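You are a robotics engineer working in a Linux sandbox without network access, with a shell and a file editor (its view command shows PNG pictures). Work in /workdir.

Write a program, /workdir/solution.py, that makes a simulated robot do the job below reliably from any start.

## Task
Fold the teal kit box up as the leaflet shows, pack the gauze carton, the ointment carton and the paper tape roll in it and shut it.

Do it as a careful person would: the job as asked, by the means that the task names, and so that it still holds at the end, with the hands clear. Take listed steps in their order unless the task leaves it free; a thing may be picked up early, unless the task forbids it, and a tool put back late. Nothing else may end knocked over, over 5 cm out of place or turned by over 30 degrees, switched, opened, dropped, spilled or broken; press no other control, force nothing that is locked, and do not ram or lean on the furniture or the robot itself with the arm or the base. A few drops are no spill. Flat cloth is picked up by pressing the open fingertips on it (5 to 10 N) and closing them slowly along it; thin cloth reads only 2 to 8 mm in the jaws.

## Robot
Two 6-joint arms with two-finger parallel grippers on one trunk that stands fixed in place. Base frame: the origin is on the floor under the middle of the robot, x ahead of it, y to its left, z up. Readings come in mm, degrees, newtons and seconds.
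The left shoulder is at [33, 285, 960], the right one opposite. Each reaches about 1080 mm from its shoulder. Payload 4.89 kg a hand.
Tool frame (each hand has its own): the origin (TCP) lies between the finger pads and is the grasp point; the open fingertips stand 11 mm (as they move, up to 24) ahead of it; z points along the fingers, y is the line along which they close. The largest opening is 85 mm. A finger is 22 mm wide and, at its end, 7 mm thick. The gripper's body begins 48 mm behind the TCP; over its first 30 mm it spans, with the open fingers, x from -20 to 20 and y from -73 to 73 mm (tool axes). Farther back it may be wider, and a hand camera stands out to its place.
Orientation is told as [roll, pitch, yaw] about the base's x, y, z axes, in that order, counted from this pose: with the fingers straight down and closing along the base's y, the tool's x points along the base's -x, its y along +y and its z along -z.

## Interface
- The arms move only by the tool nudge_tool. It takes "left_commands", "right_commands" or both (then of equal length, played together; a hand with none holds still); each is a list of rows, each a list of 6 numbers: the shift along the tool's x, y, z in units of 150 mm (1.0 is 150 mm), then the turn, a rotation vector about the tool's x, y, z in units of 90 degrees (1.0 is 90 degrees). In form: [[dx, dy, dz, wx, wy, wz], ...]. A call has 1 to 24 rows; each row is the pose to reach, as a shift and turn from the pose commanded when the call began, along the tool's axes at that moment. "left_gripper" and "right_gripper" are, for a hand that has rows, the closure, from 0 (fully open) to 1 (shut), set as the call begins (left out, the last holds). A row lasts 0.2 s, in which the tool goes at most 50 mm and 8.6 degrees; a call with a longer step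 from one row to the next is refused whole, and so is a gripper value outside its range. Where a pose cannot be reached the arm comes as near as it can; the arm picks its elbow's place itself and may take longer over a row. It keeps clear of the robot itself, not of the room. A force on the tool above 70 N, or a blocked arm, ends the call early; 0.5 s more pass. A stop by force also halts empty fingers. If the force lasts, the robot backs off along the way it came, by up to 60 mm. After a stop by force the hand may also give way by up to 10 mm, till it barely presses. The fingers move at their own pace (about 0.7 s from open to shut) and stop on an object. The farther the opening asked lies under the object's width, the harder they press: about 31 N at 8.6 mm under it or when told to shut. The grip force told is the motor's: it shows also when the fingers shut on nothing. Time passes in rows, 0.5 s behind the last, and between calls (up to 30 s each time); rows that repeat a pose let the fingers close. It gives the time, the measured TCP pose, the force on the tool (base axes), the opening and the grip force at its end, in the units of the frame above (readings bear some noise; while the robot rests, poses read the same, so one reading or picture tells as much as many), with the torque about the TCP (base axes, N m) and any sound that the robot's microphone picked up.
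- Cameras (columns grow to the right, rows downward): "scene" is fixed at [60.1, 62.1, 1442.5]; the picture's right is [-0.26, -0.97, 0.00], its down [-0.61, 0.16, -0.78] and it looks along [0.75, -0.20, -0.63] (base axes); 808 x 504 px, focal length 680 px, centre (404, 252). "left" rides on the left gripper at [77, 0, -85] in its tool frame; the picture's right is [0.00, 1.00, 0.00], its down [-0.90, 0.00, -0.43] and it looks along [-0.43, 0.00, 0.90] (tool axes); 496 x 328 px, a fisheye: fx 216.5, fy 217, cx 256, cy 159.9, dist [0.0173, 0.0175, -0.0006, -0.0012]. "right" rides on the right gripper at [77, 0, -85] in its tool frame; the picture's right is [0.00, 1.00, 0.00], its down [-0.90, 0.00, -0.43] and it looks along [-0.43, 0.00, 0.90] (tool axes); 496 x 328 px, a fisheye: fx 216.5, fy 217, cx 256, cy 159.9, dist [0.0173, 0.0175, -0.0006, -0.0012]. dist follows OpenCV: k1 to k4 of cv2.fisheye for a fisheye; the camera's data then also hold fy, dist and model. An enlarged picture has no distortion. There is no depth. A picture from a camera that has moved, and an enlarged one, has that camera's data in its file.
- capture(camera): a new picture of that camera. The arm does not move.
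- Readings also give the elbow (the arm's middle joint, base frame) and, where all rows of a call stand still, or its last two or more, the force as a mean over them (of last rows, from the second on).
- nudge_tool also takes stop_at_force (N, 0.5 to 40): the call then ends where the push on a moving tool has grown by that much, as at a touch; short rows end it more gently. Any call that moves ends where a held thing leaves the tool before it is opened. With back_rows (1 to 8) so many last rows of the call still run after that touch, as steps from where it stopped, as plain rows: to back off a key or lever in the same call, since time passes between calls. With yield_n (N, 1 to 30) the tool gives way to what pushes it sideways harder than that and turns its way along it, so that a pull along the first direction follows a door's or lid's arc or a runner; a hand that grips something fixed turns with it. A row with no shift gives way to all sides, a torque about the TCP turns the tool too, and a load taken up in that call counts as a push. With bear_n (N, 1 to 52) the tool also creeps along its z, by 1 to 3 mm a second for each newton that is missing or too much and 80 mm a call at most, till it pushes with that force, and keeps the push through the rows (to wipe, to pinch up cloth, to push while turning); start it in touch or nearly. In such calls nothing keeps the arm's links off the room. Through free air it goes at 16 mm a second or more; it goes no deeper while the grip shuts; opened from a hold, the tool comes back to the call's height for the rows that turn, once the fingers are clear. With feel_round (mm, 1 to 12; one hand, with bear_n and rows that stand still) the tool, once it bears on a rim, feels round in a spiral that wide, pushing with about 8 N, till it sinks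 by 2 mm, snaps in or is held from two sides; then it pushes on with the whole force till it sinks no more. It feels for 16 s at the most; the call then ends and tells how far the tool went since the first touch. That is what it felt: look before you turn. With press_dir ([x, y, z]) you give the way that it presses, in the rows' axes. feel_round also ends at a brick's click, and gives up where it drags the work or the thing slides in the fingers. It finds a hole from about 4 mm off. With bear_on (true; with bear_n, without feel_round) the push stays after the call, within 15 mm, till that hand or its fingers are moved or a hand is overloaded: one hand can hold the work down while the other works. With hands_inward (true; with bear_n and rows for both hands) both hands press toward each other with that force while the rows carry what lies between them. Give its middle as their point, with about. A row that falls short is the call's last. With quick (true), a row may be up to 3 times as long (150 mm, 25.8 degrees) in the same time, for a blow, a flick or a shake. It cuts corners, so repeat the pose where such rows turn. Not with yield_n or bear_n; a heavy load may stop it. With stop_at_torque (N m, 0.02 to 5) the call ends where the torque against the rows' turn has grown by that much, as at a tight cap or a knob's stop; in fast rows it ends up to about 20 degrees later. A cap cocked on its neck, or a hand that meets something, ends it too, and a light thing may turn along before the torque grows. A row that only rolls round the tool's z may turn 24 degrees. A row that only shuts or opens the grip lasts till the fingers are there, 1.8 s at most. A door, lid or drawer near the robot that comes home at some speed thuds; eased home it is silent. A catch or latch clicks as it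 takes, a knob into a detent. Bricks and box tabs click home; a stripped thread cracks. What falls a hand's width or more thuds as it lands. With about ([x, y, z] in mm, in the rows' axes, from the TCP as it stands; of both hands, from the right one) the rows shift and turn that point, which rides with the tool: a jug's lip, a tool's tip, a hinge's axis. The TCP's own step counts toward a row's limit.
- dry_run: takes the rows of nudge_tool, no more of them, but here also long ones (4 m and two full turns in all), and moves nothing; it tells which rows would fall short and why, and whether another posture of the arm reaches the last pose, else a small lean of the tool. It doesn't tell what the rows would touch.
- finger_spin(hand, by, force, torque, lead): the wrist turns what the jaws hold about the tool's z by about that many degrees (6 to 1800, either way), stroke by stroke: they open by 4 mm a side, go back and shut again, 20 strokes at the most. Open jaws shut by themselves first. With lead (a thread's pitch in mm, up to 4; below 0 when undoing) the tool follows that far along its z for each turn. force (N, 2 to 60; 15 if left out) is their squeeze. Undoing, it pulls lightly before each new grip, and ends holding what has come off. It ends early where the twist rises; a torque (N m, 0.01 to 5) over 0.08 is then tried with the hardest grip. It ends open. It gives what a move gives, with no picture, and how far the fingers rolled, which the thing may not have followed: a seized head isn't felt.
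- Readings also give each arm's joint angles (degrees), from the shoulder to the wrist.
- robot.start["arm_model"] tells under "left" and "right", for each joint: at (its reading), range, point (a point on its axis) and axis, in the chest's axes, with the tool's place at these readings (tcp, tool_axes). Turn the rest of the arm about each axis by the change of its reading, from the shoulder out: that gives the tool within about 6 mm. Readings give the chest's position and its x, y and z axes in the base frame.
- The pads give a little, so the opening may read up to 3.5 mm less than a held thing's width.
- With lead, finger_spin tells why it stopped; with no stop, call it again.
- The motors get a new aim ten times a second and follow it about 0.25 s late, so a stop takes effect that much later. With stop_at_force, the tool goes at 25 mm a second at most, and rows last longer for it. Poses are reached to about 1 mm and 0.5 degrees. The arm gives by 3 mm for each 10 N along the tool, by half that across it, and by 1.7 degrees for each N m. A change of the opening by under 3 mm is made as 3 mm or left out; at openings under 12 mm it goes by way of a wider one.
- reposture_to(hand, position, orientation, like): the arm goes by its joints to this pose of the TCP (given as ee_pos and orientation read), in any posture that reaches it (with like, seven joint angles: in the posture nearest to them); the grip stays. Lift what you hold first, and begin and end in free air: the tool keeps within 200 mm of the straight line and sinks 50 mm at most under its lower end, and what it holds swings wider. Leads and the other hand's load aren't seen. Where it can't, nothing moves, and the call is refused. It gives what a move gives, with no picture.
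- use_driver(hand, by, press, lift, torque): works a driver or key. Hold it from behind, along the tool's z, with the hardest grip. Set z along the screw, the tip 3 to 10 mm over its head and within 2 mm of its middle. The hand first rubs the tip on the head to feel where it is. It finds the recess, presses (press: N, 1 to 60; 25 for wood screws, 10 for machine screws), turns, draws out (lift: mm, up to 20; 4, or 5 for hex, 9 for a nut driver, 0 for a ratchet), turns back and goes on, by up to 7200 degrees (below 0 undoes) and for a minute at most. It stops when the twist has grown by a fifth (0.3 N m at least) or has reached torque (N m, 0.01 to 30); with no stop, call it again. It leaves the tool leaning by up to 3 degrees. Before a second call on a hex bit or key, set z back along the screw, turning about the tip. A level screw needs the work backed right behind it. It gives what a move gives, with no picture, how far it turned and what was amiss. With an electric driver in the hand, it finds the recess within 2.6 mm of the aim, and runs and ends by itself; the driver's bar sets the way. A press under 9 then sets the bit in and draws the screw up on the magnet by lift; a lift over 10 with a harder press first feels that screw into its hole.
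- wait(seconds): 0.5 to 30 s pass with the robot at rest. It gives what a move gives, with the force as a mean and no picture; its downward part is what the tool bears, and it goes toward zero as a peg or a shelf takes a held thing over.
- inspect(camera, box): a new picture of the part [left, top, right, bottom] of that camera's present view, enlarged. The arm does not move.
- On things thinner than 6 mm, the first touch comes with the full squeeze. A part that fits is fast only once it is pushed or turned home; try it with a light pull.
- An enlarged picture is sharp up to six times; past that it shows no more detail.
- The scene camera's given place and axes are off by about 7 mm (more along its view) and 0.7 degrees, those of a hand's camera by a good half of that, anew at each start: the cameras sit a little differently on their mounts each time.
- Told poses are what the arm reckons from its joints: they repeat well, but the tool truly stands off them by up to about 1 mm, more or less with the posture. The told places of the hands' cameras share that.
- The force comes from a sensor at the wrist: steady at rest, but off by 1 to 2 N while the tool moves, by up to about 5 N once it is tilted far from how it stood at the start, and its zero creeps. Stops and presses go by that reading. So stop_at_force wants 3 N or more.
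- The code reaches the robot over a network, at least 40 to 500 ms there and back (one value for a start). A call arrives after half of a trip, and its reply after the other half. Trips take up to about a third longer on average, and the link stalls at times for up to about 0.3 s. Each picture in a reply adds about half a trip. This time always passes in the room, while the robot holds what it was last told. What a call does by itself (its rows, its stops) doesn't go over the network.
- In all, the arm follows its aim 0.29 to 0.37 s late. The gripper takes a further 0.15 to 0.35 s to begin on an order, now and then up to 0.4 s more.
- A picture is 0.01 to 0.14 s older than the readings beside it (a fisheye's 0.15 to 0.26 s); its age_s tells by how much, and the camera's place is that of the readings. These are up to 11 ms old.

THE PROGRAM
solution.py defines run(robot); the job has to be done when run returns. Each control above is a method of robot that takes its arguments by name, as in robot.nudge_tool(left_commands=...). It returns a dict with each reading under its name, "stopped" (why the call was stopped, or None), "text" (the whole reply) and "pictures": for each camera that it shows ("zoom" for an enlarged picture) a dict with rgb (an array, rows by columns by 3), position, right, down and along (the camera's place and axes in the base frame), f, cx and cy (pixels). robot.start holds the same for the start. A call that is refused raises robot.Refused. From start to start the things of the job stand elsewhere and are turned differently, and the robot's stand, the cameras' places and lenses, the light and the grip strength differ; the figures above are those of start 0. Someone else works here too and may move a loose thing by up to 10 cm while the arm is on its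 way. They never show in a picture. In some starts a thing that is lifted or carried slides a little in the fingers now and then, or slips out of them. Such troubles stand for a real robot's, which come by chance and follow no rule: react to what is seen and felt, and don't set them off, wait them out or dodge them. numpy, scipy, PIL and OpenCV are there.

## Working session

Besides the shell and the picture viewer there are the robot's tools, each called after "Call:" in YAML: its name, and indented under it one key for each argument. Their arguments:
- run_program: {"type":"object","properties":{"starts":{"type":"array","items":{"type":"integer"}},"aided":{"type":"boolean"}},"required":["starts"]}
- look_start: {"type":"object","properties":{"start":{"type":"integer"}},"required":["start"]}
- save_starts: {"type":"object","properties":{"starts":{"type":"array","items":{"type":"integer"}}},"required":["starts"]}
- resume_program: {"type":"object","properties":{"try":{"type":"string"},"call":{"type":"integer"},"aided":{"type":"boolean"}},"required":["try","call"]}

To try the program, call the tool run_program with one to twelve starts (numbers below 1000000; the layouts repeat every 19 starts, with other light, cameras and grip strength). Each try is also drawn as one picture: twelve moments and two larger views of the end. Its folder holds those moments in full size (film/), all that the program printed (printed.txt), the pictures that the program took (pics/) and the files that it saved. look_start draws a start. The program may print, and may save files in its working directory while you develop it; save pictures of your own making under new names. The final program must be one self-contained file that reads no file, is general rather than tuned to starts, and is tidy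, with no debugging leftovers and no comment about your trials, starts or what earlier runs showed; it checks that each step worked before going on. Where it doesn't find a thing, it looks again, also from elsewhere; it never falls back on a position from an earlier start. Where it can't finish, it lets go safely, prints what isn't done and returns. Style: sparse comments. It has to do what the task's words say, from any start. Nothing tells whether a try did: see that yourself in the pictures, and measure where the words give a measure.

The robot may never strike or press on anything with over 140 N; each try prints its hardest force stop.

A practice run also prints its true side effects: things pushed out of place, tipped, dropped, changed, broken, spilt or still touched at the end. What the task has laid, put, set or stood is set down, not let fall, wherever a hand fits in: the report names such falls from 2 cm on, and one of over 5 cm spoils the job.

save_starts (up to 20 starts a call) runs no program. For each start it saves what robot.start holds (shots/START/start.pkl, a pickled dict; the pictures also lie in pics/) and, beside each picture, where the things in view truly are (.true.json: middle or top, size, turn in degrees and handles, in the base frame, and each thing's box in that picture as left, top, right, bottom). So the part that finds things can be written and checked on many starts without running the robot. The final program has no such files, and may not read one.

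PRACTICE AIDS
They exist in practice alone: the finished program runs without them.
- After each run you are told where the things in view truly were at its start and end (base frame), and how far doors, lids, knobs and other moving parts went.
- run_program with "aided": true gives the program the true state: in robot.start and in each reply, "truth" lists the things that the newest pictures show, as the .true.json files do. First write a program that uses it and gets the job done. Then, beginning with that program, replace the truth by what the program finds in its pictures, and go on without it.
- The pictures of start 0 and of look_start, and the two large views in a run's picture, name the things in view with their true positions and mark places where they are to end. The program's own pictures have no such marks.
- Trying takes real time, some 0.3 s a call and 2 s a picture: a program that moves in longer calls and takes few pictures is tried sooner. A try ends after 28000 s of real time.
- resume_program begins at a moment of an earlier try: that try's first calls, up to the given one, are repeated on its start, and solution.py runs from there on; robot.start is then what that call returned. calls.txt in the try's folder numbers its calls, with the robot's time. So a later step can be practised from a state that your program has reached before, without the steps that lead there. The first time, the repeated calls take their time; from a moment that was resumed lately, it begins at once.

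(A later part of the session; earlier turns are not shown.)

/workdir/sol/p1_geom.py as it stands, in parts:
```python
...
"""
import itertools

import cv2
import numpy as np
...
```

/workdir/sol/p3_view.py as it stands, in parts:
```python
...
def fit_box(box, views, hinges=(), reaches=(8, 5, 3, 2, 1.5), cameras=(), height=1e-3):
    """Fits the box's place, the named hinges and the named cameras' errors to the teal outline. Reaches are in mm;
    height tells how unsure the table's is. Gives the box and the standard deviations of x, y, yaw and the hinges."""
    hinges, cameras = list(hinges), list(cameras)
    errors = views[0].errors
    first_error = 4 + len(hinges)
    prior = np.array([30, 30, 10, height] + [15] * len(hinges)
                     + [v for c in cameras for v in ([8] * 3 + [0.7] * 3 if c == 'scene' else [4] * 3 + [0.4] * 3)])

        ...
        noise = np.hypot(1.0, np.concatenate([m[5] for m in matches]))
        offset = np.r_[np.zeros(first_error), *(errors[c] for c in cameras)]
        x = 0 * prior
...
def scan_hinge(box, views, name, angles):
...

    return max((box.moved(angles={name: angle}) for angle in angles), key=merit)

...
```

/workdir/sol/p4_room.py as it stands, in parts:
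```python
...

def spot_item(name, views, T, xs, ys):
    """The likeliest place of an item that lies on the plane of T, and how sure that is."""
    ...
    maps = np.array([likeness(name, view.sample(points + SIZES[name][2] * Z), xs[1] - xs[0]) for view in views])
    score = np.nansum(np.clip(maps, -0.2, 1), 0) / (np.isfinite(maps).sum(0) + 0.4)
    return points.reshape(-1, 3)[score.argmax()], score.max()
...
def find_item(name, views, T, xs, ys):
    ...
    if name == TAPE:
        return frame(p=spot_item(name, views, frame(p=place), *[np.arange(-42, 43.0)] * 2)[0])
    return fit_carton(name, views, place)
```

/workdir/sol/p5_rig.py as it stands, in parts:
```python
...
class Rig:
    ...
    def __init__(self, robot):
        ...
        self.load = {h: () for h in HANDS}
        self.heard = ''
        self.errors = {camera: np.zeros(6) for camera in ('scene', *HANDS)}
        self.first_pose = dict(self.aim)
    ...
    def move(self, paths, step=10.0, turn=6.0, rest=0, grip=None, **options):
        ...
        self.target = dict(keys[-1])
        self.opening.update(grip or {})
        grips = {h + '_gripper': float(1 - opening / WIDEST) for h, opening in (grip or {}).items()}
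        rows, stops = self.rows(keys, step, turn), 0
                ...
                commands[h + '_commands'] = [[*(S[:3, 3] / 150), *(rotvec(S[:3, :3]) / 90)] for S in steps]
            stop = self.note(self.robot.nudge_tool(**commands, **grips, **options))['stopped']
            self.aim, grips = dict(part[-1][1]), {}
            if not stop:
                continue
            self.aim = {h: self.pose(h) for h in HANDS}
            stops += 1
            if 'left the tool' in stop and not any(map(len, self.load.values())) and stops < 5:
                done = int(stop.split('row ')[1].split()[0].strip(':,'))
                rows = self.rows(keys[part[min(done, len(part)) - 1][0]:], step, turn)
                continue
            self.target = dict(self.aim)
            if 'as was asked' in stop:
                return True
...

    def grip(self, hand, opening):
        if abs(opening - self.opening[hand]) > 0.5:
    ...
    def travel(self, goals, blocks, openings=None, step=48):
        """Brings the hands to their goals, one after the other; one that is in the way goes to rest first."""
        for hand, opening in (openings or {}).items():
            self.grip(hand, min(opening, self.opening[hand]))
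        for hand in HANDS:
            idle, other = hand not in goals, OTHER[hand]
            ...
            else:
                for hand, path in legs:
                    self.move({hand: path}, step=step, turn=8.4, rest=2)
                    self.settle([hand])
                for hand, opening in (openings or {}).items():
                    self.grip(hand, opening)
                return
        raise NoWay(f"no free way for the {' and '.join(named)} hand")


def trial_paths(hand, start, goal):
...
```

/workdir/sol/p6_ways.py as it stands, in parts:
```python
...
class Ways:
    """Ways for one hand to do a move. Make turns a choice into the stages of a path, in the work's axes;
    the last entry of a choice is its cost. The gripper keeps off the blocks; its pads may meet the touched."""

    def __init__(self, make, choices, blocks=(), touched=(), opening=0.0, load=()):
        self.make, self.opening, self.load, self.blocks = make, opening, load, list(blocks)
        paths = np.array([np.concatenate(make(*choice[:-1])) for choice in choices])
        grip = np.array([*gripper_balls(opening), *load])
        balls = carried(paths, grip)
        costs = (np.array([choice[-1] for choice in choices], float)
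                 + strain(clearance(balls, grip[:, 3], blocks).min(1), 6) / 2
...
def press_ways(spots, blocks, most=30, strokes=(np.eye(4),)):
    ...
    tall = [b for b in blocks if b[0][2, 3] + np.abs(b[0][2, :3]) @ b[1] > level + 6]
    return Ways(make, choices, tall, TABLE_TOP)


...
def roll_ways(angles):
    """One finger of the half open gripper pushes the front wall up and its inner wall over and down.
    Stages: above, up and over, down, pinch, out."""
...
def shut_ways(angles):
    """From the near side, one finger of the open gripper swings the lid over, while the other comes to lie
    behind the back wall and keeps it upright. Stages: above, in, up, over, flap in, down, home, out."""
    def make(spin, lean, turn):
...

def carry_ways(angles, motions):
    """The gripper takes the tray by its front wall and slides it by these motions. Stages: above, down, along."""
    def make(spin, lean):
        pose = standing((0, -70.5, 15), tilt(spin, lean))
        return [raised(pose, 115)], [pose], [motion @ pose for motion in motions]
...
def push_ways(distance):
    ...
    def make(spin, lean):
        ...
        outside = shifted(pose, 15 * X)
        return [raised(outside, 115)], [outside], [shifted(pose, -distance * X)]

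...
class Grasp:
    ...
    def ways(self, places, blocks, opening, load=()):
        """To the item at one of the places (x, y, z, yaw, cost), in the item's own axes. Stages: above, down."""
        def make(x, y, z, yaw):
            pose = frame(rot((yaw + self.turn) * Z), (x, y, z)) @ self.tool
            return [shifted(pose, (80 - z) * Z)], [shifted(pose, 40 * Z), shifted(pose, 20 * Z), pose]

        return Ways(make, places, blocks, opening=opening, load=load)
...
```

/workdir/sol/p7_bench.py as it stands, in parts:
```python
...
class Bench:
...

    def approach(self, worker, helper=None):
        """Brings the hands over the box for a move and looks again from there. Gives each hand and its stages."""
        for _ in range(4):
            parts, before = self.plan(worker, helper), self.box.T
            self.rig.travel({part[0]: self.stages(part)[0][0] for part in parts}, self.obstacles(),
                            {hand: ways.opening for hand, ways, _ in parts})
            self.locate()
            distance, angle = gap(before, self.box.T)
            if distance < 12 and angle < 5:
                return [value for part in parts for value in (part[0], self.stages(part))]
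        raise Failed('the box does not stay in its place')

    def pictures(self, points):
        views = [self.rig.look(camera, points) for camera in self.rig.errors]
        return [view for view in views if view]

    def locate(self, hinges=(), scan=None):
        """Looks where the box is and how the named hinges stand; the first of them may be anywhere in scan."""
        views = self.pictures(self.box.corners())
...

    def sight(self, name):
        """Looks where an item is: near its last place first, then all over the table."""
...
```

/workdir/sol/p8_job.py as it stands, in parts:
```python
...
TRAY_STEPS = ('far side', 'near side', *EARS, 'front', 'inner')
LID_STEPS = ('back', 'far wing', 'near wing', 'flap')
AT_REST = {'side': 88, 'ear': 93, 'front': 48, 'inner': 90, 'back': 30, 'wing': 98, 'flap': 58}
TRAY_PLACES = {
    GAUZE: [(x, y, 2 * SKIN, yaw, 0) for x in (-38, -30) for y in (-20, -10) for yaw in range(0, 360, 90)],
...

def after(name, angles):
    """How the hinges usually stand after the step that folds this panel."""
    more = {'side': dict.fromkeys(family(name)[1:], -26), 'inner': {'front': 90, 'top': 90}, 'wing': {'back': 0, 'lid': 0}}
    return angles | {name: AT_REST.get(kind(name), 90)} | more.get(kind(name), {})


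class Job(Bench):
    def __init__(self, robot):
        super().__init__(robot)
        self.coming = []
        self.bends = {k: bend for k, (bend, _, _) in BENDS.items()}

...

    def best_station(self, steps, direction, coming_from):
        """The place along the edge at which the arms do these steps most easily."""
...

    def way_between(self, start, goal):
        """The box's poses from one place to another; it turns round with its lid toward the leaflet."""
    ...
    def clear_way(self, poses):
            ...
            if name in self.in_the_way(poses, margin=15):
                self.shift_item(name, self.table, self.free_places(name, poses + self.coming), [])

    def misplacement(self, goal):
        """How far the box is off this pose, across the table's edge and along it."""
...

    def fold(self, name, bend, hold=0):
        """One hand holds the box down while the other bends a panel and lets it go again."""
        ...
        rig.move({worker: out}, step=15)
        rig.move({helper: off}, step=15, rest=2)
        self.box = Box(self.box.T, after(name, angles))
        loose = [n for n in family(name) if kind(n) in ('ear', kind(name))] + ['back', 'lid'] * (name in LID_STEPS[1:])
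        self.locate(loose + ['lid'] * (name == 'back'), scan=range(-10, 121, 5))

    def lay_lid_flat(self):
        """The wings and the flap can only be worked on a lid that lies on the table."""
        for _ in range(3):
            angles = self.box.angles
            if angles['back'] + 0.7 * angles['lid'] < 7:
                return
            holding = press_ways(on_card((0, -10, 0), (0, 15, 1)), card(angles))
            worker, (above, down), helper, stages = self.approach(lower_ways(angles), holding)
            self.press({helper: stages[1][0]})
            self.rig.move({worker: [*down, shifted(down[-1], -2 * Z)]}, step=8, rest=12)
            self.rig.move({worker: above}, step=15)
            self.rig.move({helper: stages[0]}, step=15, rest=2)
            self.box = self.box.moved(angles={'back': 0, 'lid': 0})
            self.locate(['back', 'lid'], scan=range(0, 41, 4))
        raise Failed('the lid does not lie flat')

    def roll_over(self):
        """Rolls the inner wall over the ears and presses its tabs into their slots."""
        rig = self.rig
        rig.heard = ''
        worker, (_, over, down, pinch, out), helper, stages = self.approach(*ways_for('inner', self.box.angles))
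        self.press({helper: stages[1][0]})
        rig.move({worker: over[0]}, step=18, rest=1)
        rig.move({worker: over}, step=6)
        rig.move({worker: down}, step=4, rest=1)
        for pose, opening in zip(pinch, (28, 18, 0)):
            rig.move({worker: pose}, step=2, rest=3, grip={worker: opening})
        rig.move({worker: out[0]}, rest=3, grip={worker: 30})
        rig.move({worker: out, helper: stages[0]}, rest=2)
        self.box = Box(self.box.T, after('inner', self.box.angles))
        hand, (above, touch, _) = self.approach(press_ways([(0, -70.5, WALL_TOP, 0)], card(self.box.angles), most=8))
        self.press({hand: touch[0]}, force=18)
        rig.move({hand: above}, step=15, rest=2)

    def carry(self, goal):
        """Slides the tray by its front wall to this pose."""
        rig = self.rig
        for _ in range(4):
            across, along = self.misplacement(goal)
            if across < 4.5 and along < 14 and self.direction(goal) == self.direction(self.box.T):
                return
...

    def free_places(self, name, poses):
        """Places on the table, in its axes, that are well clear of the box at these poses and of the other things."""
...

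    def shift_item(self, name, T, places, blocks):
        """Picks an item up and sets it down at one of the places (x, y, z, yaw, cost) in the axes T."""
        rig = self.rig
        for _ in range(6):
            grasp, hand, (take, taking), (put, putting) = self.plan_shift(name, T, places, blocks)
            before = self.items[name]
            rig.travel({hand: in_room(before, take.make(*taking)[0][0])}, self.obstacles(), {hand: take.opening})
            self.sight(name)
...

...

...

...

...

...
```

View /tmp/a.png

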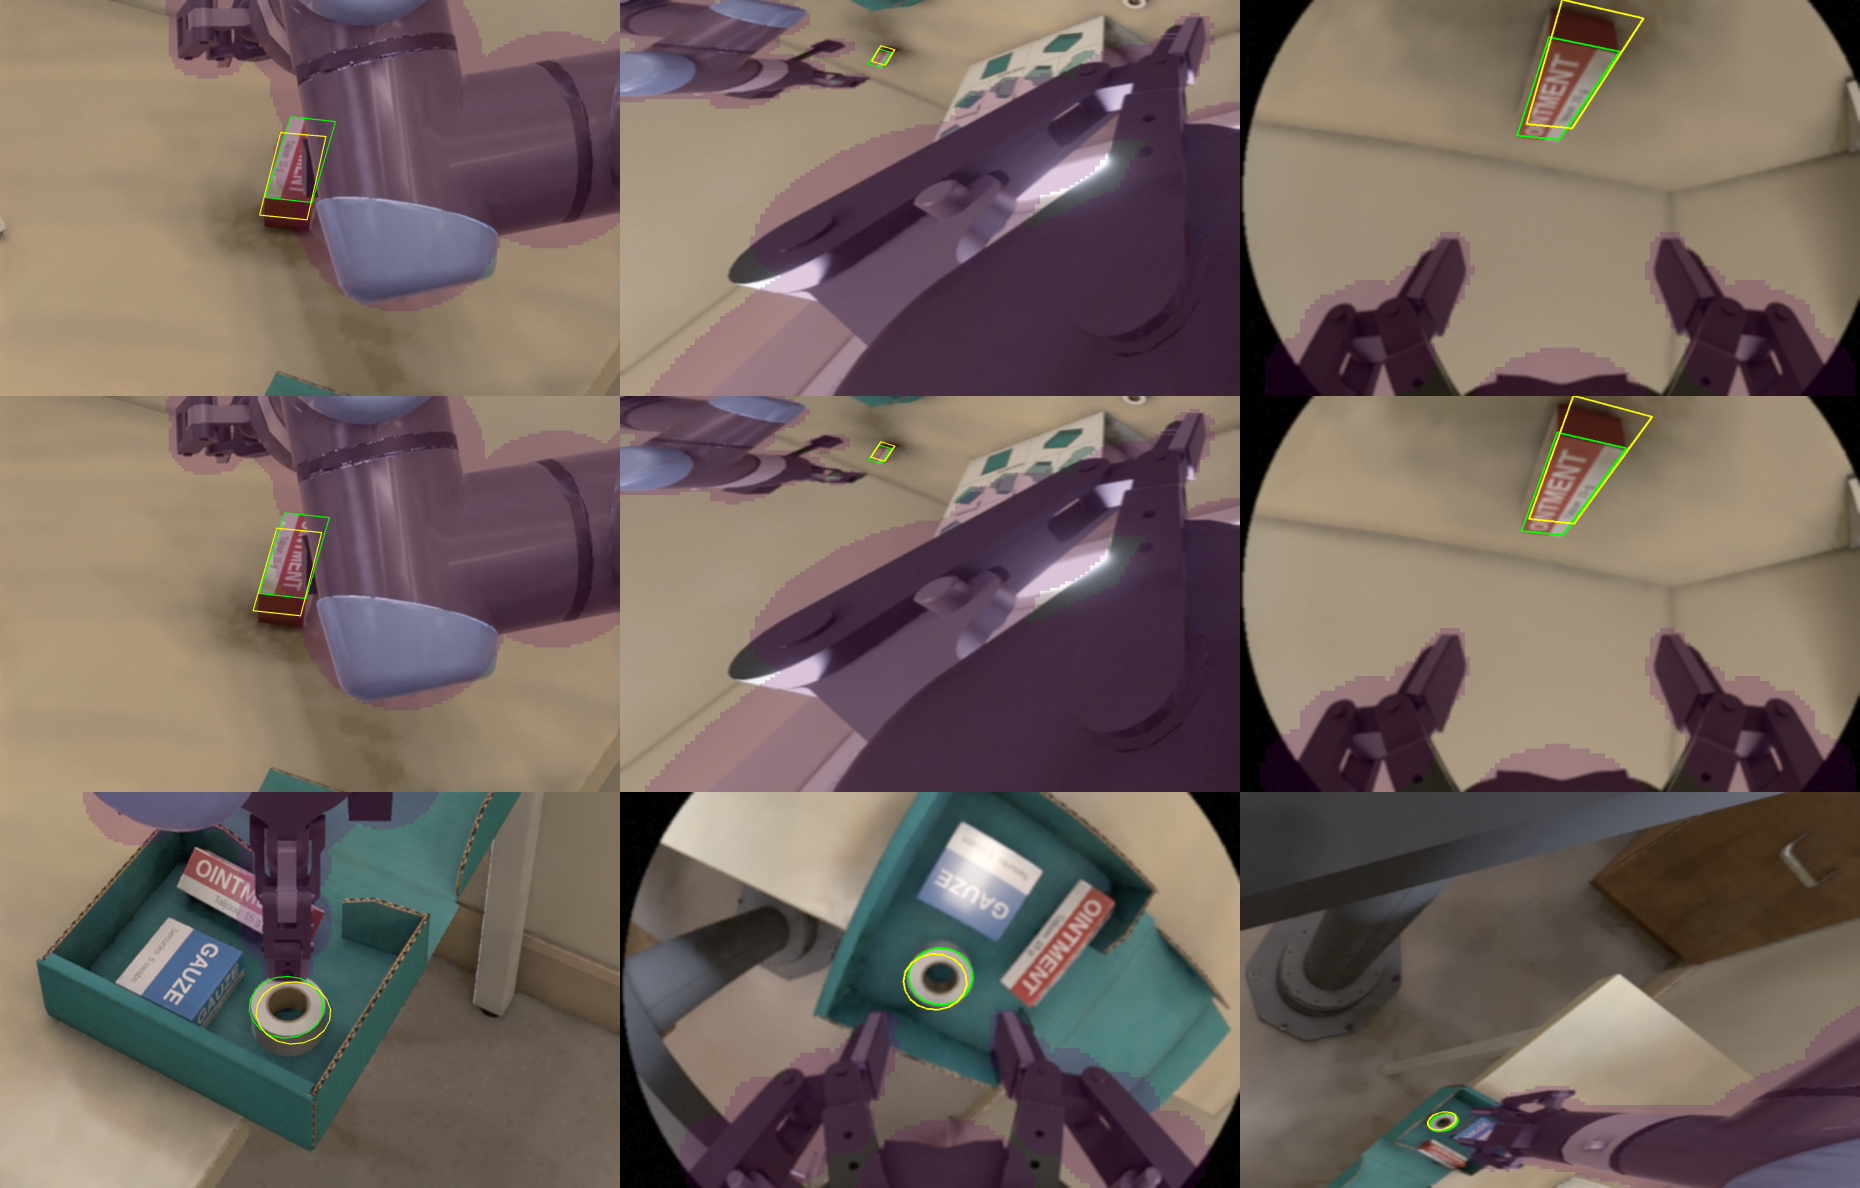

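```bash
cd /workdir && python - <<'E'
def edit(p,*pairs):
    s=open(p).read()
    for a,b in pairs:
        assert s.count(a)==1,(p,a,s.count(a))
        s=s.replace(a,b)
    open(p,'w').write(s)
def between(p,a,b):
    s=open(p).read(); i=s.index(a); return s[i:s.index(b,i)] if b else s[i:]
edit('sol/p3_view.py',
('''    """Fits the box's place, the named hinges and the named cameras' errors to the teal outline. Reaches are in mm;
    height tells how unsure the table's is. Gives the box and the standard deviations of x, y, yaw and the hinges."""
    hinges, cameras = list(hinges), list(cameras)
    errors = views[0].errors
    first_error = 4 + len(hinges)
    prior = np.array([30, 30, 10, height] + [15] * len(hinges)
''','''    """Fits the box's place, hinges and the named cameras' errors to the teal outline. Hinges and height tell how
    unsure these are; reaches are in mm. Gives the box and the standard deviations of x, y, yaw and the hinges."""
    hinges, cameras = dict(hinges), list(cameras)
    errors, expected = views[0].errors, box.angles
    first_error = 4 + len(hinges)
    prior = np.array([30, 30, 10, height, *hinges.values()]
'''),
("offset = np.r_[np.zeros(first_error), *(errors[c] for c in cameras)]","offset = np.r_[np.zeros(4), [box.angles[h] - expected[h] for h in hinges], *(errors[c] for c in cameras)]"),
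('''    return max((box.moved(angles={name: angle}) for angle in angles), key=merit)''','''    return max((box.moved(angles={name: angle}) for angle in (box.angles[name], *angles)), key=merit)'''))
edit('sol/p4_room.py',
("def spot_item(name, views, T, xs, ys):","def spot_item(name, views, T, xs, ys, most=1):"),
("np.clip(maps, -0.2, 1)","np.clip(maps, -0.2, most)"),
("*[np.arange(-42, 43.0)] * 2)[0])","*[np.arange(-42, 43.0)] * 2, most=5)[0])"))
edit('sol/p5_rig.py',
("        self.heard = ''\n","        self.heard, self.trail = '', []\n"),
('''        self.opening.update(grip or {})
''','''        passed = [dict(self.aim)]
        self.trail.append((passed, {h: self.opening[h] for h in grip or ()}))
        self.opening.update(grip or {})
'''),
('''            if not stop:
                continue
            self.aim = {h: self.pose(h) for h in HANDS}
            stops += 1
''','''            if not stop:
                passed += [row for _, row in part]
                continue
            done = min(int(re.search(r'row (\\d+)|$', stop).group(1) or 1), len(part))
            self.aim = {h: self.pose(h) for h in HANDS}
            off = [sum(sum(gap(row[h], self.aim[h])) for h in HANDS) for _, row in part[:done]]
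            passed += [row for _, row in part[:np.argmin(off)]]
            stops += 1
'''),
('''                done = int(stop.split('row ')[1].split()[0].strip(':,'))
                rows = self.rows(keys[part[min(done, len(part)) - 1][0]:], step, turn)
''','''                rows = self.rows(keys[part[done - 1][0]:], step, turn)
'''),
('''    def grip(self, hand, opening):''','''    def draw_back(self):
        """Undoes all moves since the empty hands were last in free air; a held thing goes back to its place."""
        trail = self.trail[::-1]
        try:
            for passed, openings in trail:
                self.move({h: [row[h] for row in passed[::-1]] for h in HANDS}, step=25, turn=8, rest=1)
                for hand, opening in openings.items():
                    self.load[hand] = self.load[hand] if opening <= self.opening[hand] else ()
                    self.grip(hand, opening)
        finally:
            self.trail = []

    def grip(self, hand, opening):'''),
('''        for hand, opening in (openings or {}).items():
            self.grip(hand, min(opening, self.opening[hand]))
''','''        empty = not any(map(len, self.load.values()))
        for hand, opening in (openings or {}).items():
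            self.grip(hand, min(opening, self.opening[hand]))
'''),
('''                for hand, path in legs:
                    self.move({hand: path}, step=step, turn=8.4, rest=2)
                    self.settle([hand])
                for hand, opening in (openings or {}).items():
                    self.grip(hand, opening)
                return
''','''                for hand, path in legs:
                    self.trail = [] if empty else self.trail
                    self.move({hand: path}, step=step, turn=8.4, rest=2)
                    self.settle([hand])
                for hand, opening in (openings or {}).items():
                    self.grip(hand, opening)
                self.trail = [] if empty else self.trail
                return
'''))
edit('sol/p1_geom.py',("import itertools\n","import itertools\nimport re\n"))
edit('sol/p6_ways.py',
('''    the last entry of a choice is its cost. The gripper keeps off the blocks; its pads may meet the touched."""

    def __init__(self, make, choices, blocks=(), touched=(), opening=0.0, load=()):''','''    the last entry of a choice is its cost. The gripper keeps off the blocks; its pads may meet the touched.
    In so many last poses, the work rides along."""

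    def __init__(self, make, choices, blocks=(), touched=(), opening=0.0, load=(), riding=0):'''),
("        balls = carried(paths, grip)\n","        balls = carried(paths[:, :paths.shape[1] - riding], grip)\n"),
("    return Ways(make, choices, tall, TABLE_TOP)\n","    return Ways(make, choices, tall, TABLE_TOP, riding=len(strokes))\n"),
('''in the item's own axes. Stages: above, down."""''','''in the item's own axes.
        Stages: a pose that has it in view, down, up."""'''),
('''            return [shifted(pose, (80 - z) * Z)], [shifted(pose, 40 * Z), shifted(pose, 20 * Z), pose]
''','''            above = shifted(pose, (75 - z) * Z)
            return ([above if len(load) else shifted(pose, 35 * Z - 70 * pose[:3, 2])],
                    [shifted(pose, 40 * Z), shifted(pose, 20 * Z), pose], [above])
'''))
p='sol/p7_bench.py'
edit(p,
(between(p,"    def approach(self","    def pictures("),'''    def approach(self, worker, helper=None):
        """Brings the hands over the box for a move and looks again from there. Gives each hand and its stages."""
        parts, before = self.plan(worker, helper), self.box.T
        for _ in range(2):
            self.rig.travel({part[0]: self.stages(part)[0][0] for part in parts}, self.obstacles(),
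                            {hand: ways.opening for hand, ways, _ in parts})
            arrived = dict(self.rig.target)
            self.locate()
            distance, angle = gap(before, self.box.T)
            if distance > 12 or angle > 4:
                raise Failed('the box has moved')
            if all(max(gap(arrived[h], self.rig.target[h])) < 1 for h in HANDS):
                break
        else:
            self.rig.travel({part[0]: self.stages(part)[0][0] for part in parts}, self.obstacles())
        return [value for part in parts for value in (part[0], self.stages(part))]

'''),
(between(p,"    def locate(self","    def sight("),'''    def locate(self, hinges=(), scan=()):
        """Looks where the box is and how the named hinges stand; the first of them may be anywhere in scan."""
        for attempt in range(3):
            views = self.better_pictures(apply(self.box.T, 40 * Y)) if attempt else self.pictures(self.box.corners())
            box = fit_box(self.box, views, reaches=(10, 6, 3))[0]
            if attempt:
                found = search_box(self.box, views, 130, range(-42, 43, 6))
                found = fit_box(found, views, reaches=(20, 12, 8, 5, 3))[0]
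                box = max(box, found, key=lambda tried: support(tried, views)[0])
            if scan:
                box = scan_hinge(box, views, hinges[0], scan)
            loose = [name for name, angle in box.angles.items() if abs(angle) > 3 and name not in hinges]
            for name in loose if attempt else ():
                box = scan_hinge(box, views, name, box.angles[name] + np.arange(-40, 41, 8))
            box, spread = fit_box(box, views, dict.fromkeys(hinges, 15) | dict.fromkeys(loose, 2), reaches=(5, 3, 2, 1.5))
            found, total = support(box, views)
            spread = spread[:3 + len(hinges)]
            self.report(box, spread, hinges, found, total, attempt)
            if found > max(40, (0.55 if attempt else 0.65) * total) and spread[:3].max() < 0.8 and spread.max() < 2 + attempt:
                self.box = box
                return
        raise Failed('the box was not found again')

'''))
p='sol/p8_job.py'
edit(p,
("LID_STEPS = ('back', 'far wing', 'near wing', 'flap')\n","LID_STEPS = ('back', 'far wing', 'near wing', 'flap')\nSTEPS = (*TRAY_STEPS, *LID_STEPS, 'lid')\n"),
(between(p,"def after(","class Job"),'''def after(name, angles):
    """How the hinges usually stand after the step that folds this panel."""
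    more = {'side': dict.fromkeys(family(name)[1:], -26), 'wing': {'back': 4, 'lid': 0},
            'inner': dict.fromkeys(('front', 'near side', 'far side', *EARS[:2]), 90) | {'top': 83},
            'lid': {'back': 88, 'flap': 87}}
    return angles | {name: AT_REST[kind(name)]} | more.get(kind(name), {})


'''),
("'inner': 90, 'back': 30, 'wing': 98, 'flap': 58}","'inner': 97, 'back': 34, 'wing': 98, 'flap': 60, 'lid': 92}"),
("        self.coming = []\n","        self.stations, self.coming, self.locked = {}, [], False\n"),
(between(p,"    def best_station(","    def way_between("),'''    def step_costs(self, name, angles, direction, places):
        """How hard a step is at and around each of these places."""
        ways, walls = ways_for(name, angles), self.walls()[:4]
        costs = np.full(len(places), NEVER)
        for k, along in enumerate(places):
            T = self.station(along, direction)
            low, high = np.sort(apply(np.linalg.inv(self.table) @ T, [-177 * Y, 300 * Y])[:, 1])
            if low > self.ends[0] - 50 and high < self.ends[1] - 15:
                costs[k] = choose(T, walls, *ways, keep=40)[0] + 2 * len(self.in_the_way([T]))
        if costs.min() >= NEVER:
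            raise NoWay(f'no place on the table suits the step for the {name}')
        padded = np.pad(np.minimum(costs, costs.min() + 40), 1, constant_values=costs.min() + 40)
        return np.convolve(padded, [0.3, 0.4, 0.3], 'valid') + NEVER * (costs >= NEVER)

    def plan_stations(self):
        """For each step, the place along the edge where the arms do it easily, with few moves in between."""
        places = np.arange(self.ends[0] + 100, self.ends[1] - 180, 22.0)
        moving = 14 * (places[:, None] != places) + np.abs(places[:, None] - places) / 60
        totals, angles, choices = np.abs(places - self.along(self.box.T)) / 60, Box(np.eye(4)).angles, []
        for name in STEPS:
            direction = self.direction(self.box.T) if name in TRAY_STEPS else 1
            choices.append((name, direction, (totals + moving).argmin(1)))
            totals = (totals + moving).min(1) + self.step_costs(name, angles, direction, places)
            angles = after(name, angles)
        best = totals.argmin()
        for name, direction, came_from in reversed(choices):
            self.stations[name], best = self.station(places[best], direction), came_from[best]
        stops = [self.box.T] + [self.stations[name] for name in STEPS]
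        self.coming = [T for start, goal in zip(stops, stops[1:]) if gap(start, goal)[0] > 1 or start is stops[0]
                       for T in self.way_between(start, goal)]

'''),
(between(p,"    def misplacement(","    def fold(self"),'''    def is_at(self, goal, across, along):
        """Whether the box is that near to this pose, across the table's edge and along it."""
        marks = [(0, -130, 0), (0, 290, 0)]
        off = (apply(self.box.T, marks) - apply(goal, marks)) @ self.table[:3, :2]
        return (np.abs(off) < (across, along)).all()

    def slide(self, goal):
        """Brings the box to this pose, unless it is near enough."""
        if self.is_at(goal, 7, 16):
            return
        for _ in range(12):
            poses = self.way_between(self.box.T, goal)
            self.clear_way(poses)
            if self.locked:
                self.carry(poses)
            else:
                self.drag(goal)
            if self.is_at(goal, 4.5, 12):
                return
        raise Failed('the box could not be slid to its place')

    def drag(self, goal):
        """Slides the blank toward this pose with a finger on its base and one on its lid."""
        distance, angle = gap(self.box.T, goal)
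        share = min(1.1, 110 / max(distance, 1), 22 / max(angle, 1))
        strokes = [blend(np.eye(4), np.linalg.inv(self.box.T) @ goal, t * share) for t in np.linspace(0, 1, 6)[1:]]
        ways = []
        for y, inward in ((-40, 40), (232, -40)):
            spots = [(x, y + d, abs(x) / 15 + abs(d) / 15) for x in (0, -35, -70) for d in (0, inward)
                     if apply(np.linalg.inv(self.table) @ self.box.T, (x, y + d, 0))[0] < -20]
            if not spots:
                raise NoWay('the blank hangs too far over the edge')
            ways.append(press_ways(on_card(*spots[:2]), card(self.box.angles), strokes=strokes))
        first, first_stages, second, second_stages = self.approach(*ways)
        stages = {first: first_stages, second: second_stages}
        depths = self.press({h: s[1][0] for h, s in stages.items()}, force=10)
        self.rig.move({h: [shifted(pose, -depths[h] * Z) for pose in s[2]] for h, s in stages.items()}, step=8, rest=2)
        self.lift_off(HANDS)
        self.box = Box(self.box.T @ blend(np.eye(4), strokes[-1], 0.9), self.box.angles)
        self.locate()

    def carry(self, poses):
        """Slides the tray by its front wall through these poses, or through the first of them that are in reach."""
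        rig = self.rig
        for count in (len(poses), len(poses) * 2 // 3, len(poses) // 3):
            motions = [np.linalg.inv(self.box.T) @ T for T in poses[:count]]
            ways = carry_ways(motions)
            if choose(self.box.T, self.walls(), ways)[1]:
                break
        hand, (_, down, way) = self.approach(ways)
        rig.move({hand: down}, step=14, rest=2)
        rig.grip(hand, 4)
        rig.move({hand: way}, step=12, turn=4, rest=2)
        rig.grip(hand, 35)
        self.lift_off([hand])
        self.box = Box(self.box.T @ motions[-1], self.box.angles)
        self.locate()

    def crease(self, name):
        """Bends a panel past its angle and holds it there, so that it springs back to where it should stand."""
        _, low, high = BENDS[kind(name)]
        if self.box.angles[name] < low:
            self.fold(name, self.bends[kind(name)], hold=10)
            missing = (low + high) / 2 - self.box.angles[name]
            if missing < 0.4 * low:
                self.bends[kind(name)] = min(self.bends[kind(name)] + np.clip(missing / SPRING, -10, 14), 174)
        return self.box.angles[name] >= low

    def raise_wall(self, name):
        self.fold(name, 90)
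        return self.box.angles[name] > 20

'''),
('''        self.box = Box(self.box.T, after(name, angles))
        loose = [n for n in family(name) if kind(n) in ('ear', kind(name))] + ['back', 'lid'] * (name in LID_STEPS[1:])
        self.locate(loose + ['lid'] * (name == 'back'), scan=range(-10, 121, 5))
''','''        rig.trail = []
        self.box = Box(self.box.T, after(name, angles))
        self.locate([name] + [n for n in family(name)[1:] if kind(n) == 'ear'], scan=range(-30, 126, 5))
'''),
(between(p,"    def lay_lid_flat(","    def free_places("),'''    def lay_lid_flat(self):
        """The wings and the flap can only be worked on a lid that lies on the table."""
        if self.lid_height() > 22:
            holding = press_ways(on_card((0, -10, 0), (0, 15, 1)), card(self.box.angles))
            worker, (above, down), helper, stages = self.approach(lower_ways(self.box.angles), holding)
            self.press({helper: stages[1][0]})
            self.rig.move({worker: [*down, shifted(down[-1], -2 * Z)]}, step=8, rest=1)
            self.rig.wait(8)
            self.rig.move({worker: above}, step=15)
            self.lift_off([helper])
            self.box = self.box.moved(angles={'back': 4, 'lid': 0})
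            self.locate(['back', 'lid'], scan=range(0, 41, 4))
        return self.lid_height() < 30

    def lid_height(self):
        return apply(panel_frame('lid', self.box.angles), 204 * Y)[2]

    def roll_over(self):
        """Rolls the inner wall over the ears and presses its tabs into their slots."""
        rig = self.rig
        rig.heard = ''
        worker, (_, over, down, pinch, out), helper, stages = self.approach(*ways_for('inner', self.box.angles))
        self.press({helper: stages[1][0]})
        rig.move({worker: over[0]}, step=18, rest=1)
        rig.move({worker: over}, step=6)
        rig.move({worker: down}, step=4, rest=1)
        for pose, opening in zip(pinch, (28, 18, 0)):
            rig.move({worker: pose}, step=2, rest=3, grip={worker: opening})
        rig.move({worker: out[0]}, rest=3, grip={worker: 30})
        rig.move({worker: out, helper: stages[0]}, rest=2)
        rig.trail = []
        self.box = Box(self.box.T, after('inner', self.box.angles))
        for x, force in ((0, 18), (-45, 22), (20, 26), (0, 34)):
            if rig.heard.count('click') < 2:
                hand, (_, touch, _) = self.approach(press_ways([(x, -70.5, WALL_TOP, 0)], card(self.box.angles), most=8))
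                self.press({hand: touch[0]}, force)
                self.lift_off([hand])
        self.locked = rig.heard.count('click') >= 2
        return self.locked

'''),
(between(p,"    def shift_item(","    def packed("),'''    def shift_item(self, name, T, places, blocks):
        """Picks an item up and sets it down at one of the places (x, y, z, yaw, cost) in the axes T."""
        rig = self.rig
        for _ in range(6):
            grasp, hand, (take, taking), (put, putting) = self.plan_shift(name, T, places, blocks)
            before = self.items[name]
            rig.travel({hand: in_room(before, take.make(*taking)[0][0])}, self.obstacles(), {hand: take.opening})
            arrived = rig.target[hand]
            self.sight(name)
            if max(gap(before, self.items[name])) > 12 or max(gap(arrived, rig.target[hand])) > 1:
                continue
            try:
                self.take(hand, grasp, *(in_room(self.items[name], stage) for stage in take.make(*taking)[1:]))
                self.items[name] = None
                self.put(hand, grasp, *(in_room(T, stage) for stage in put.make(*putting)))
            except Slipped:
                self.items[name] = frame(before[:3, :3], [*rig.pose(hand)[:2, 3], before[2, 3]])
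                rig.load[hand] = ()
                rig.grip(hand, max(rig.opening[hand], grasp.width + 8))
                self.lift_off([hand])
                self.sight(name)
                continue
            except Failed:
                self.items[name] = before
                raise
            self.items[name] = in_room(T, frame(rot(putting[3] * Z), putting[:3]))
            return self.sight(name)
        raise Failed(f'the {name} could not be moved')

    def take(self, hand, grasp, down, up):
        rig = self.rig
        rig.move({hand: down[:2]}, step=15, rest=1)
        if rig.move({hand: down[2]}, step=5, stop_at_force=6):
            raise Slipped('the fingers met something on their way down')
        for opening in (grasp.width + 6, *np.arange(grasp.width - 2.5, grasp.width - 14, -3.5)):
            rig.grip(hand, opening)
            if rig.holds(hand) and opening < grasp.width:
                break
        rig.load[hand] = grasp.load
        rig.move({hand: up}, step=10, rest=2)
        if not rig.holds(hand):
            raise Slipped('the fingers are empty')

    def put(self, hand, grasp, above, down, up):
        rig = self.rig
        rig.travel({hand: above[0]}, self.obstacles(), step=25)
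        if not rig.holds(hand):
            raise Slipped('the fingers are empty')
        rig.move({hand: down[1]}, rest=2)
        rig.move({hand: shifted(down[2], -1.5 * Z)}, step=2.5, stop_at_force=4)
        rig.load[hand] = ()
        rig.grip(hand, grasp.width + 8)
        rig.trail = []
        rig.move({hand: up}, step=12, rest=2)
        rig.trail = []

'''),
(between(p,"    def pack(",None),'''    def pack(self, name):
        if self.items[name] is None:
            self.sight(name)
        if not self.packed(name):
            others = [item_block(n, np.linalg.inv(self.box.T) @ pose, 1) for n, pose in self.seen().items() if n != name]
            blocks = others + card(self.box.angles, [n for n in NAMES if n not in ('base', 'back', 'lid')])
            try:
                self.shift_item(name, self.box.T, TRAY_PLACES[name], blocks)
            except NoWay:
                self.rig.draw_back()
                lid = [(x, 190, 2 * SKIN, yaw, 0) for x in (-20, 0, 20) for yaw in range(0, 360, 30)]
                self.shift_item(name, self.box.T, lid, blocks)
            self.locate()
        return self.packed(name)

    def shut(self):
        rig = self.rig
        ways = ways_for('lid', self.box.angles)
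        pusher, (_, under, up, over, flap_in, home, out), guide, (_, hold, leaning, upright, off) = self.approach(*ways)
        depth = self.press({guide: hold[0]})[guide]
        leaning, upright = ([shifted(pose, -depth * Z) for pose in stage] for stage in (leaning, upright))
        rig.move({pusher: under[0]}, step=18, rest=1)
        rig.move({pusher: under[1]})
        rig.move({pusher: up}, step=12)
        rig.move({pusher: over, guide: leaning}, rest=1)
        rig.move({pusher: flap_in, guide: upright}, step=4, turn=3, rest=1)
        rig.move({guide: off}, step=6)
        rig.move({pusher: home}, step=4, rest=2)
        rig.move({pusher: out}, step=6, rest=2)
        rig.trail = []
        self.box = Box(self.box.T, after('lid', self.box.angles))
        self.locate(['lid', 'back'], scan=range(30, 96, 5))
        return self.is_shut()

    def is_shut(self):
        return self.box.angles['back'] > 82 and self.box.angles['back'] + self.box.angles['lid'] > 176

    def push_in(self):
        """Pushes the shut box all the way onto the table."""
        distance = self.overhang() + 25
        if distance > 15:
            hand, (_, down, way, off) = self.approach(push_ways(distance))
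            self.rig.move({hand: down}, step=15, rest=1)
            self.rig.move({hand: way}, step=6, rest=1)
            self.rig.move({hand: off})
            self.lift_off([hand])
            self.box = self.box.moved(-distance * self.box.T[:3, 0])
            self.locate(['lid'])
        return self.overhang() < 0

    def overhang(self):
        return apply(np.linalg.inv(self.table), self.box.corners(['base']))[:, 0].max()

    def persist(self, action, *names, station=None):
        """Tries a step till it has worked. After trouble the hands draw back and the box is looked for again."""
        trouble = Failed('it did not come out as it should')
        for _ in range(6):
            try:
                if station:
                    self.slide(self.stations[station])
                if action(*names):
                    return
            except Failed as error:
                trouble = error
                self.note_trouble(error)
                self.rig.draw_back()
                self.locate()
        raise trouble

    def note_trouble(self, error):
        pass

    def prepare(self):
        self.survey()
        self.plan_stations()
        self.persist(lambda: self.clear_way(self.coming) or True)

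    def fold_panel(self, name):
        if name == 'inner':
            self.persist(self.roll_over, station=name)
        elif name in ('front', 'back'):
            self.persist(self.raise_wall, name, station=name)
        else:
            self.persist(self.crease, name, station=name)
        if name in LID_STEPS:
            self.persist(self.lay_lid_flat)

    def put_in(self, name):
        self.persist(self.pack, name, station='lid')

    def close(self):
        self.persist(self.shut, station='lid')
        self.persist(self.push_in)
        if not self.is_shut():
            raise Failed('the lid has come up again')

    def let_go(self):
        """Takes both hands well clear of the box."""
        self.rig.draw_back()
        if self.leaflet is not None:
            self.rig.travel({h: chain(h, REST)[0] for h in HANDS}, self.obstacles())


def run(robot):
    job = Job(robot)
    steps = [('finding the things', job.prepare)]
    steps += [(f'folding the {name} panel', job.fold_panel, name) for name in STEPS[:-1]]
    steps += [(f'packing the {name}', job.put_in, name) for name in SIZES]
    steps += [('shutting the box', job.close)]
    try:
        while steps:
            _, action, *names = steps[0]
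            action(*names)
            steps.pop(0)
        print('The box is folded, packed and shut.')
    except (Failed, robot.Refused) as trouble:
        print(f"Stopped: {trouble}. Not done: {', '.join(step[0] for step in steps)}.")
    try:
        job.let_go()
    except (Failed, robot.Refused) as trouble:
        print(f'The hands could not go to rest: {trouble}.')


'''))
edit('sol/p6_ways.py',("def carry_ways(angles, motions):","def carry_ways(motions):"),
("Stages: above, down, along.\"\"\"\n    def make(spin, lean):\n        R = tilt(spin, lean)","Stages: above, down, along, off.\"\"\"\n    def make(spin, lean):\n        R = tilt(spin, lean)"),
("[outside], [shifted(pose, -distance * X)]","[outside], [shifted(pose, -distance * X)], [shifted(outside, -distance * X)]"))
edit('sol/p7_bench.py',("step=15, rest=2)\n\n\n","step=15, rest=2)\n        rig.trail = []\n\n\n"))
E
cat > sol/d_hooks.py <<'E'
# ---- dev hooks
import pickle,time,traceback
np.set_printoptions(suppress=True,precision=1,linewidth=200)
TRUTH={}; LOG=open('log.txt','w',buffering=1)
def log(*a): print(*a,file=LOG)
class Spy:
    def __init__(s,r): s.r=r; s.n=0; s.start=r.start; s.take(r.start); s.Refused=r.Refused
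    def take(s,d):
        t=d.get('truth') or []
        if isinstance(t,dict): t=t.get('things',t)
        for x in t: TRUTH[x['name']]=x
        return d
    def __getattr__(s,name):
        def call(**k):
            s.n+=1; d=s.take(getattr(s.r,name)(**k))
            if d.get('stopped') and 'as was asked' not in d['stopped']: log('  STOP',s.n,d['stopped'][:70])
            for l in d['text'].splitlines():
                if l.startswith('heard'): log('  ',s.n,l[:50])
            if name=='nudge_tool':
                F=[np.linalg.norm(d[h+'_force']) for h in HANDS]
                if max(F)>32: log('   force',s.n,np.array(d['left_force']),np.array(d['right_force']))
            return d
        return call
def true_angles(box):
    near,far=('right','left') if np.linalg.det(box.T)>0 else ('left','right')
    key={'front':'front wall','top':'wall top','inner':'inner wall','back':'back wall','lid':'lid'}
    out={}
    for n in NAMES[1:]:
        k=key.get(n,n.replace('near',near).replace('far',far).replace('wing','lid wing'))
        t=TRUTH.get('teal kit box '+k) if n!='flap' else next((v for m,v in TRUTH.items() if 'flap' in m),None)
        if t and 'now' in t: out[n]=t['now']
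    return out
def short(n): return ''.join(w[0] for w in n.split()) if ' ' in n else n
def _report(self,box,spread,hinges,found,total,attempt):
    t=TRUTH.get('teal kit box'); A=true_angles(box) if t else {}
    e=f"err {box.T[:2,3]-t['centre'][:2]} {wrap(heading(box.T[:3,1])-90-t['yaw']):.1f}" if t else ''
    L=np.linalg.inv(self.table)@box.T
    log(f' {self.rig.robot.n} see{attempt or ""} {L[0,3]:.0f},{L[1,3]:.0f},{wrap(heading(L[:3,0])):.1f}',e,f'{found/max(total,1):.2f}/{total} sd{spread.max():.1f}',
        *[f"{short(h)}={box.angles[h]:.0f}"+(f"({A[h]:.0f})" if h in A else '') for h in box.angles if h in hinges or (abs(A.get(h,box.angles[h])-box.angles[h])>5)])
Bench.report=_report
Job.note_trouble=lambda self,e: log(' TROUBLE',self.rig.robot.n,type(e).__name__,str(e)[:70],'in',*[f.name for f in traceback.extract_tb(e.__traceback__) if f.name!='g'][-4:])
def _ri(self,name):
    P=self.items[name]; t=TRUTH.get(name); L=np.linalg.inv(self.box.T)@P
    log(f' {self.rig.robot.n} {name[:5]} box {L[0,3]:.0f},{L[1,3]:.0f},{wrap(heading(L[:3,0]),180):.0f}',f"err {P[:2,3]-t['centre'][:2]} {wrap(heading(P[:3,0])-t['yaw'],90):.0f} z{t['centre'][2]:.0f}" if t else '')
Bench.report_item=_ri
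_pics=Bench.pictures; _better=Bench.better_pictures
def _dumping(f):
    def g(self,points):
        V=f(self,points)
        if DUMP: pickle.dump(([dict(v.__dict__,rgb=v.rgb.round().astype(np.uint8),pixels=None) for v in V],self.box.T,self.box.angles,dict(TRUTH)),open(f'v{self.rig.robot.n:03d}.pkl','wb'))
        return V
    return g
Bench.pictures=_dumping(_pics); Bench.better_pictures=_dumping(_better); DUMP=True
_plan=Bench.plan
def _planned(self,*a,**k):
    P=_plan(self,*a,**k); log('   plan',*[f'{h[0]}{[round(float(v)) for v in c]}'.replace(' ','') for h,_,c in P]); return P
Bench.plan=_planned
_ps=Job.plan_shift
def _pls(self,*a,**k):
    P=_ps(self,*a,**k); log('   plan',P[1][0],'turn',P[0].turn,'lean',P[0].lean,*[[round(float(v)) for v in c[1]] for c in P[2:]]); return P
Job.plan_shift=_pls
_st=Job.plan_stations
def _pst(self):
    inv=np.linalg.inv(self.table)
    log('room: edge',self.table[:3,3],round(heading(self.table[:3,1]),1),'ends',np.round(self.ends),'leaflet',apply(inv,self.leaflet[:3,3]).round(),'box',apply(inv,self.box.T[:3,3]).round(),{n[0]:apply(inv,P[:3,3])[:2].round().tolist() for n,P in self.seen().items()})
    for n in self.seen(): _ri(self,n)
    _st(self); log('stations',*[f'{short(n)}:{self.along(self.stations[n]):.0f}' for n in STEPS],'d',self.direction(self.box.T))
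Job.plan_stations=_pst
STATES={}
def dump(j): return dict(T=j.box.T,angles=j.box.angles,table=j.table,ends=j.ends,leaflet=j.leaflet,items=j.items,errors=j.rig.errors,bends=j.bends,stations=j.stations,coming=j.coming,opening=j.rig.opening,target=j.rig.target,locked=float(j.locked))
def plain(v): return {k:plain(x) for k,x in v.items()} if isinstance(v,dict) else np.round(v,5).tolist() if v is not None else None
def restore(j,d):
    j.box=Box(np.array(d['T']),d['angles']); j.table=np.array(d['table']); j.ends=d['ends']; j.leaflet=np.array(d['leaflet'])
    j.items={k:None if v is None else np.array(v) for k,v in d['items'].items()}; j.bends=d['bends']; j.rig.opening.update(d['opening'])
    j.stations={k:np.array(T) for k,T in d['stations'].items()}; j.coming=[np.array(T) for T in d['coming']]; j.locked=bool(d['locked'])
    for k,v in d['errors'].items(): j.rig.errors[k][:]=v
def traced(cls,name):
    f=getattr(cls,name)
    def g(self,*a,**k):
        STATES[self.rig.robot.n]=plain(dump(self)) if self.table is not None else None
        pickle.dump(STATES,open('states.pkl','wb'))
        log(f'#{self.rig.robot.n} {name}',*[x if isinstance(x,str) else round(x) for x in a if isinstance(x,(str,int,float))])
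        return f(self,*a,**k)
    setattr(cls,name,g)
for _n in ('plan_stations','drag','fold','lay_lid_flat','roll_over','carry','shut','shift_item','push_in','let_go'):
    if hasattr(Job,_n): traced(Job,_n)
_run=run
def run(robot):
    r=Spy(robot); r.n+=FIRST
    try:
        if not CODE: _run(r)
        else:
            j=Job(r)
            if STATE: restore(j,STATE)
            try: exec(CODE,globals()|{'j':j,'robot':r})
            finally: STATES[r.n]=plain(dump(j)); pickle.dump(STATES,open('states.pkl','wb'))
    except Exception: print(traceback.format_exc()[-400:]); log(traceback.format_exc()); robot.capture(camera='scene')
    t=TRUTH.get('teal kit box')
    if t: log('#',r.n,'end',{short(k):round(v) for k,v in true_angles(Box(np.eye(4))).items()})
E
cat > mk.py <<'E'
import sys,glob,pickle
# mk.py ["stmt;;stmt" [RUN CALL]]  -> solution.py with dev hooks
s=''.join(open(p).read() for p in sorted(glob.glob('sol/p[1-8]*.py')))+open('sol/d_hooks.py').read()
s+=f"\nCODE={(sys.argv[1].replace(';;',chr(10)) if len(sys.argv)>1 else '')!r}\n"
if len(sys.argv)>2:
    S=pickle.load(open(glob.glob(f'runs/{sys.argv[2]}*/states.pkl')[0],'rb')); s+=f'STATE={S[int(sys.argv[3])]!r}\nFIRST={sys.argv[3]}\n'
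else: s+='STATE=None\nFIRST=0\n'
open('solution.py','w').write(s)
E
cat > /tmp/t.py <<'E'
exec(open('t_st.py').read().rsplit("if __name__",1)[0])
for s in map(int,sys.argv[1:]):
    j=job(s); t0=time.time(); j.plan_stations(); print(s,*[f'{short(n)}:{j.along(j.stations[n]):.0f}' for n in STEPS],j.in_the_way(j.coming,15),round(time.time()-t0),flush=True)
E
export OMP_NUM_THREADS=1; (python /tmp/t.py 0 1 2 3 4 5 6 7 8 > /tmp/o1 &  python /tmp/t.py 9 10 11 12 13 14 15 16 17 18 > /tmp/o2; wait); cat /tmp/o1 /tmp/o2
```

```text
0 fs:-85 ns:-85 ffe:-85 nfe:-85 fbe:-85 nbe:-85 front:-85 inner:-85 back:-85 fw:-85 nw:-85 flap:-85 lid:-85 [] 29
1 fs:64 ns:64 ffe:64 nfe:64 fbe:64 nbe:64 front:64 inner:64 back:64 fw:-68 nw:-68 flap:-68 lid:-68 [] 29
2 fs:-33 ns:-33 ffe:-33 nfe:-33 fbe:-33 nbe:-33 front:-33 inner:-33 back:-187 fw:-187 nw:-187 flap:-187 lid:-77 ['paper tape roll'] 42
3 fs:-143 ns:-143 ffe:-143 nfe:-143 fbe:-143 nbe:-143 front:-143 inner:-143 back:-143 fw:-143 nw:-143 flap:-143 lid:-143 [] 29
4 fs:-38 ns:-38 ffe:-38 nfe:-38 fbe:-38 nbe:-38 front:-38 inner:-38 back:-38 fw:-236 nw:-236 flap:-236 lid:-236 ['paper tape roll'] 33
5 fs:65 ns:65 ffe:65 nfe:65 fbe:65 nbe:65 front:65 inner:65 back:65 fw:-89 nw:-89 flap:-89 lid:-89 ['gauze carton'] 33
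6 fs:-41 ns:-41 ffe:-41 nfe:-41 fbe:-41 nbe:-41 front:-41 inner:-41 back:-151 fw:-151 nw:-151 flap:-151 lid:-151 ['paper tape roll'] 33
7 fs:42 ns:42 ffe:42 nfe:42 fbe:42 nbe:42 front:42 inner:42 back:42 fw:-90 nw:-90 flap:-90 lid:-90 ['ointment carton', 'paper tape roll'] 26
8 fs:-197 ns:-197 ffe:-197 nfe:-197 fbe:-197 nbe:-197 front:-197 inner:-197 back:-197 fw:-197 nw:-197 flap:-197 lid:-197 ['gauze carton'] 25
9 fs:-21 ns:-21 ffe:-21 nfe:-21 fbe:-21 nbe:-21 front:-21 inner:-21 back:-21 fw:-109 nw:-109 flap:-109 lid:-109 [] 28
10 fs:-104 ns:-104 ffe:-104 nfe:-104 fbe:-104 nbe:-104 front:-104 inner:-104 back:-104 fw:-104 nw:-104 flap:-104 lid:-104 [] 34
11 fs:-46 ns:-46 ffe:-46 nfe:-46 fbe:-46 nbe:-46 front:-46 inner:-46 back:-46 fw:-46 nw:-46 flap:-46 lid:-46 [] 34
12 fs:-47 ns:-47 ffe:-47 nfe:-47 fbe:-47 nbe:-47 front:-47 inner:-47 back:-113 fw:-113 nw:-113 flap:-113 lid:-113 [] 46
13 fs:-127 ns:-127 ffe:-127 nfe:-127 fbe:-127 nbe:-127 front:-127 inner:-127 back:-127 fw:-127 nw:-127 flap:-127 lid:-127 [] 32
14 fs:-18 ns:-18 ffe:-18 nfe:-18 fbe:-18 nbe:-18 front:-18 inner:-18 back:-106 fw:-106 nw:-106 flap:-106 lid:-106 ['gauze carton'] 35
15 fs:-74 ns:-74 ffe:-74 nfe:-74 fbe:-74 nbe:-74 front:-74 inner:-74 back:-74 fw:-74 nw:-74 flap:-74 lid:-74 [] 25
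16 fs:-4 ns:-4 ffe:-4 nfe:-4 fbe:-4 nbe:-4 front:-4 inner:-4 back:-4 fw:-114 nw:-114 flap:-114 lid:-114 [] 25
17 fs:-162 ns:-162 ffe:-162 nfe:-162 fbe:-162 nbe:-162 front:-162 inner:-162 back:-162 fw:-162 nw:-162 flap:-162 lid:-162 [] 24
18 fs:-114 ns:-114 ffe:-114 nfe:-114 fbe:-114 nbe:-114 front:-114 inner:-114 back:-114 fw:-114 nw:-114 flap:-114 lid:-114 ['paper tape roll'] 28Traceback (most recent call last):
  File "<stdin>", line 499, in <module>
  File "<stdin>", line 4, in edit
AssertionError: ('sol/p7_bench.py', 'step=15, rest=2)\n\n\n', 0)
```

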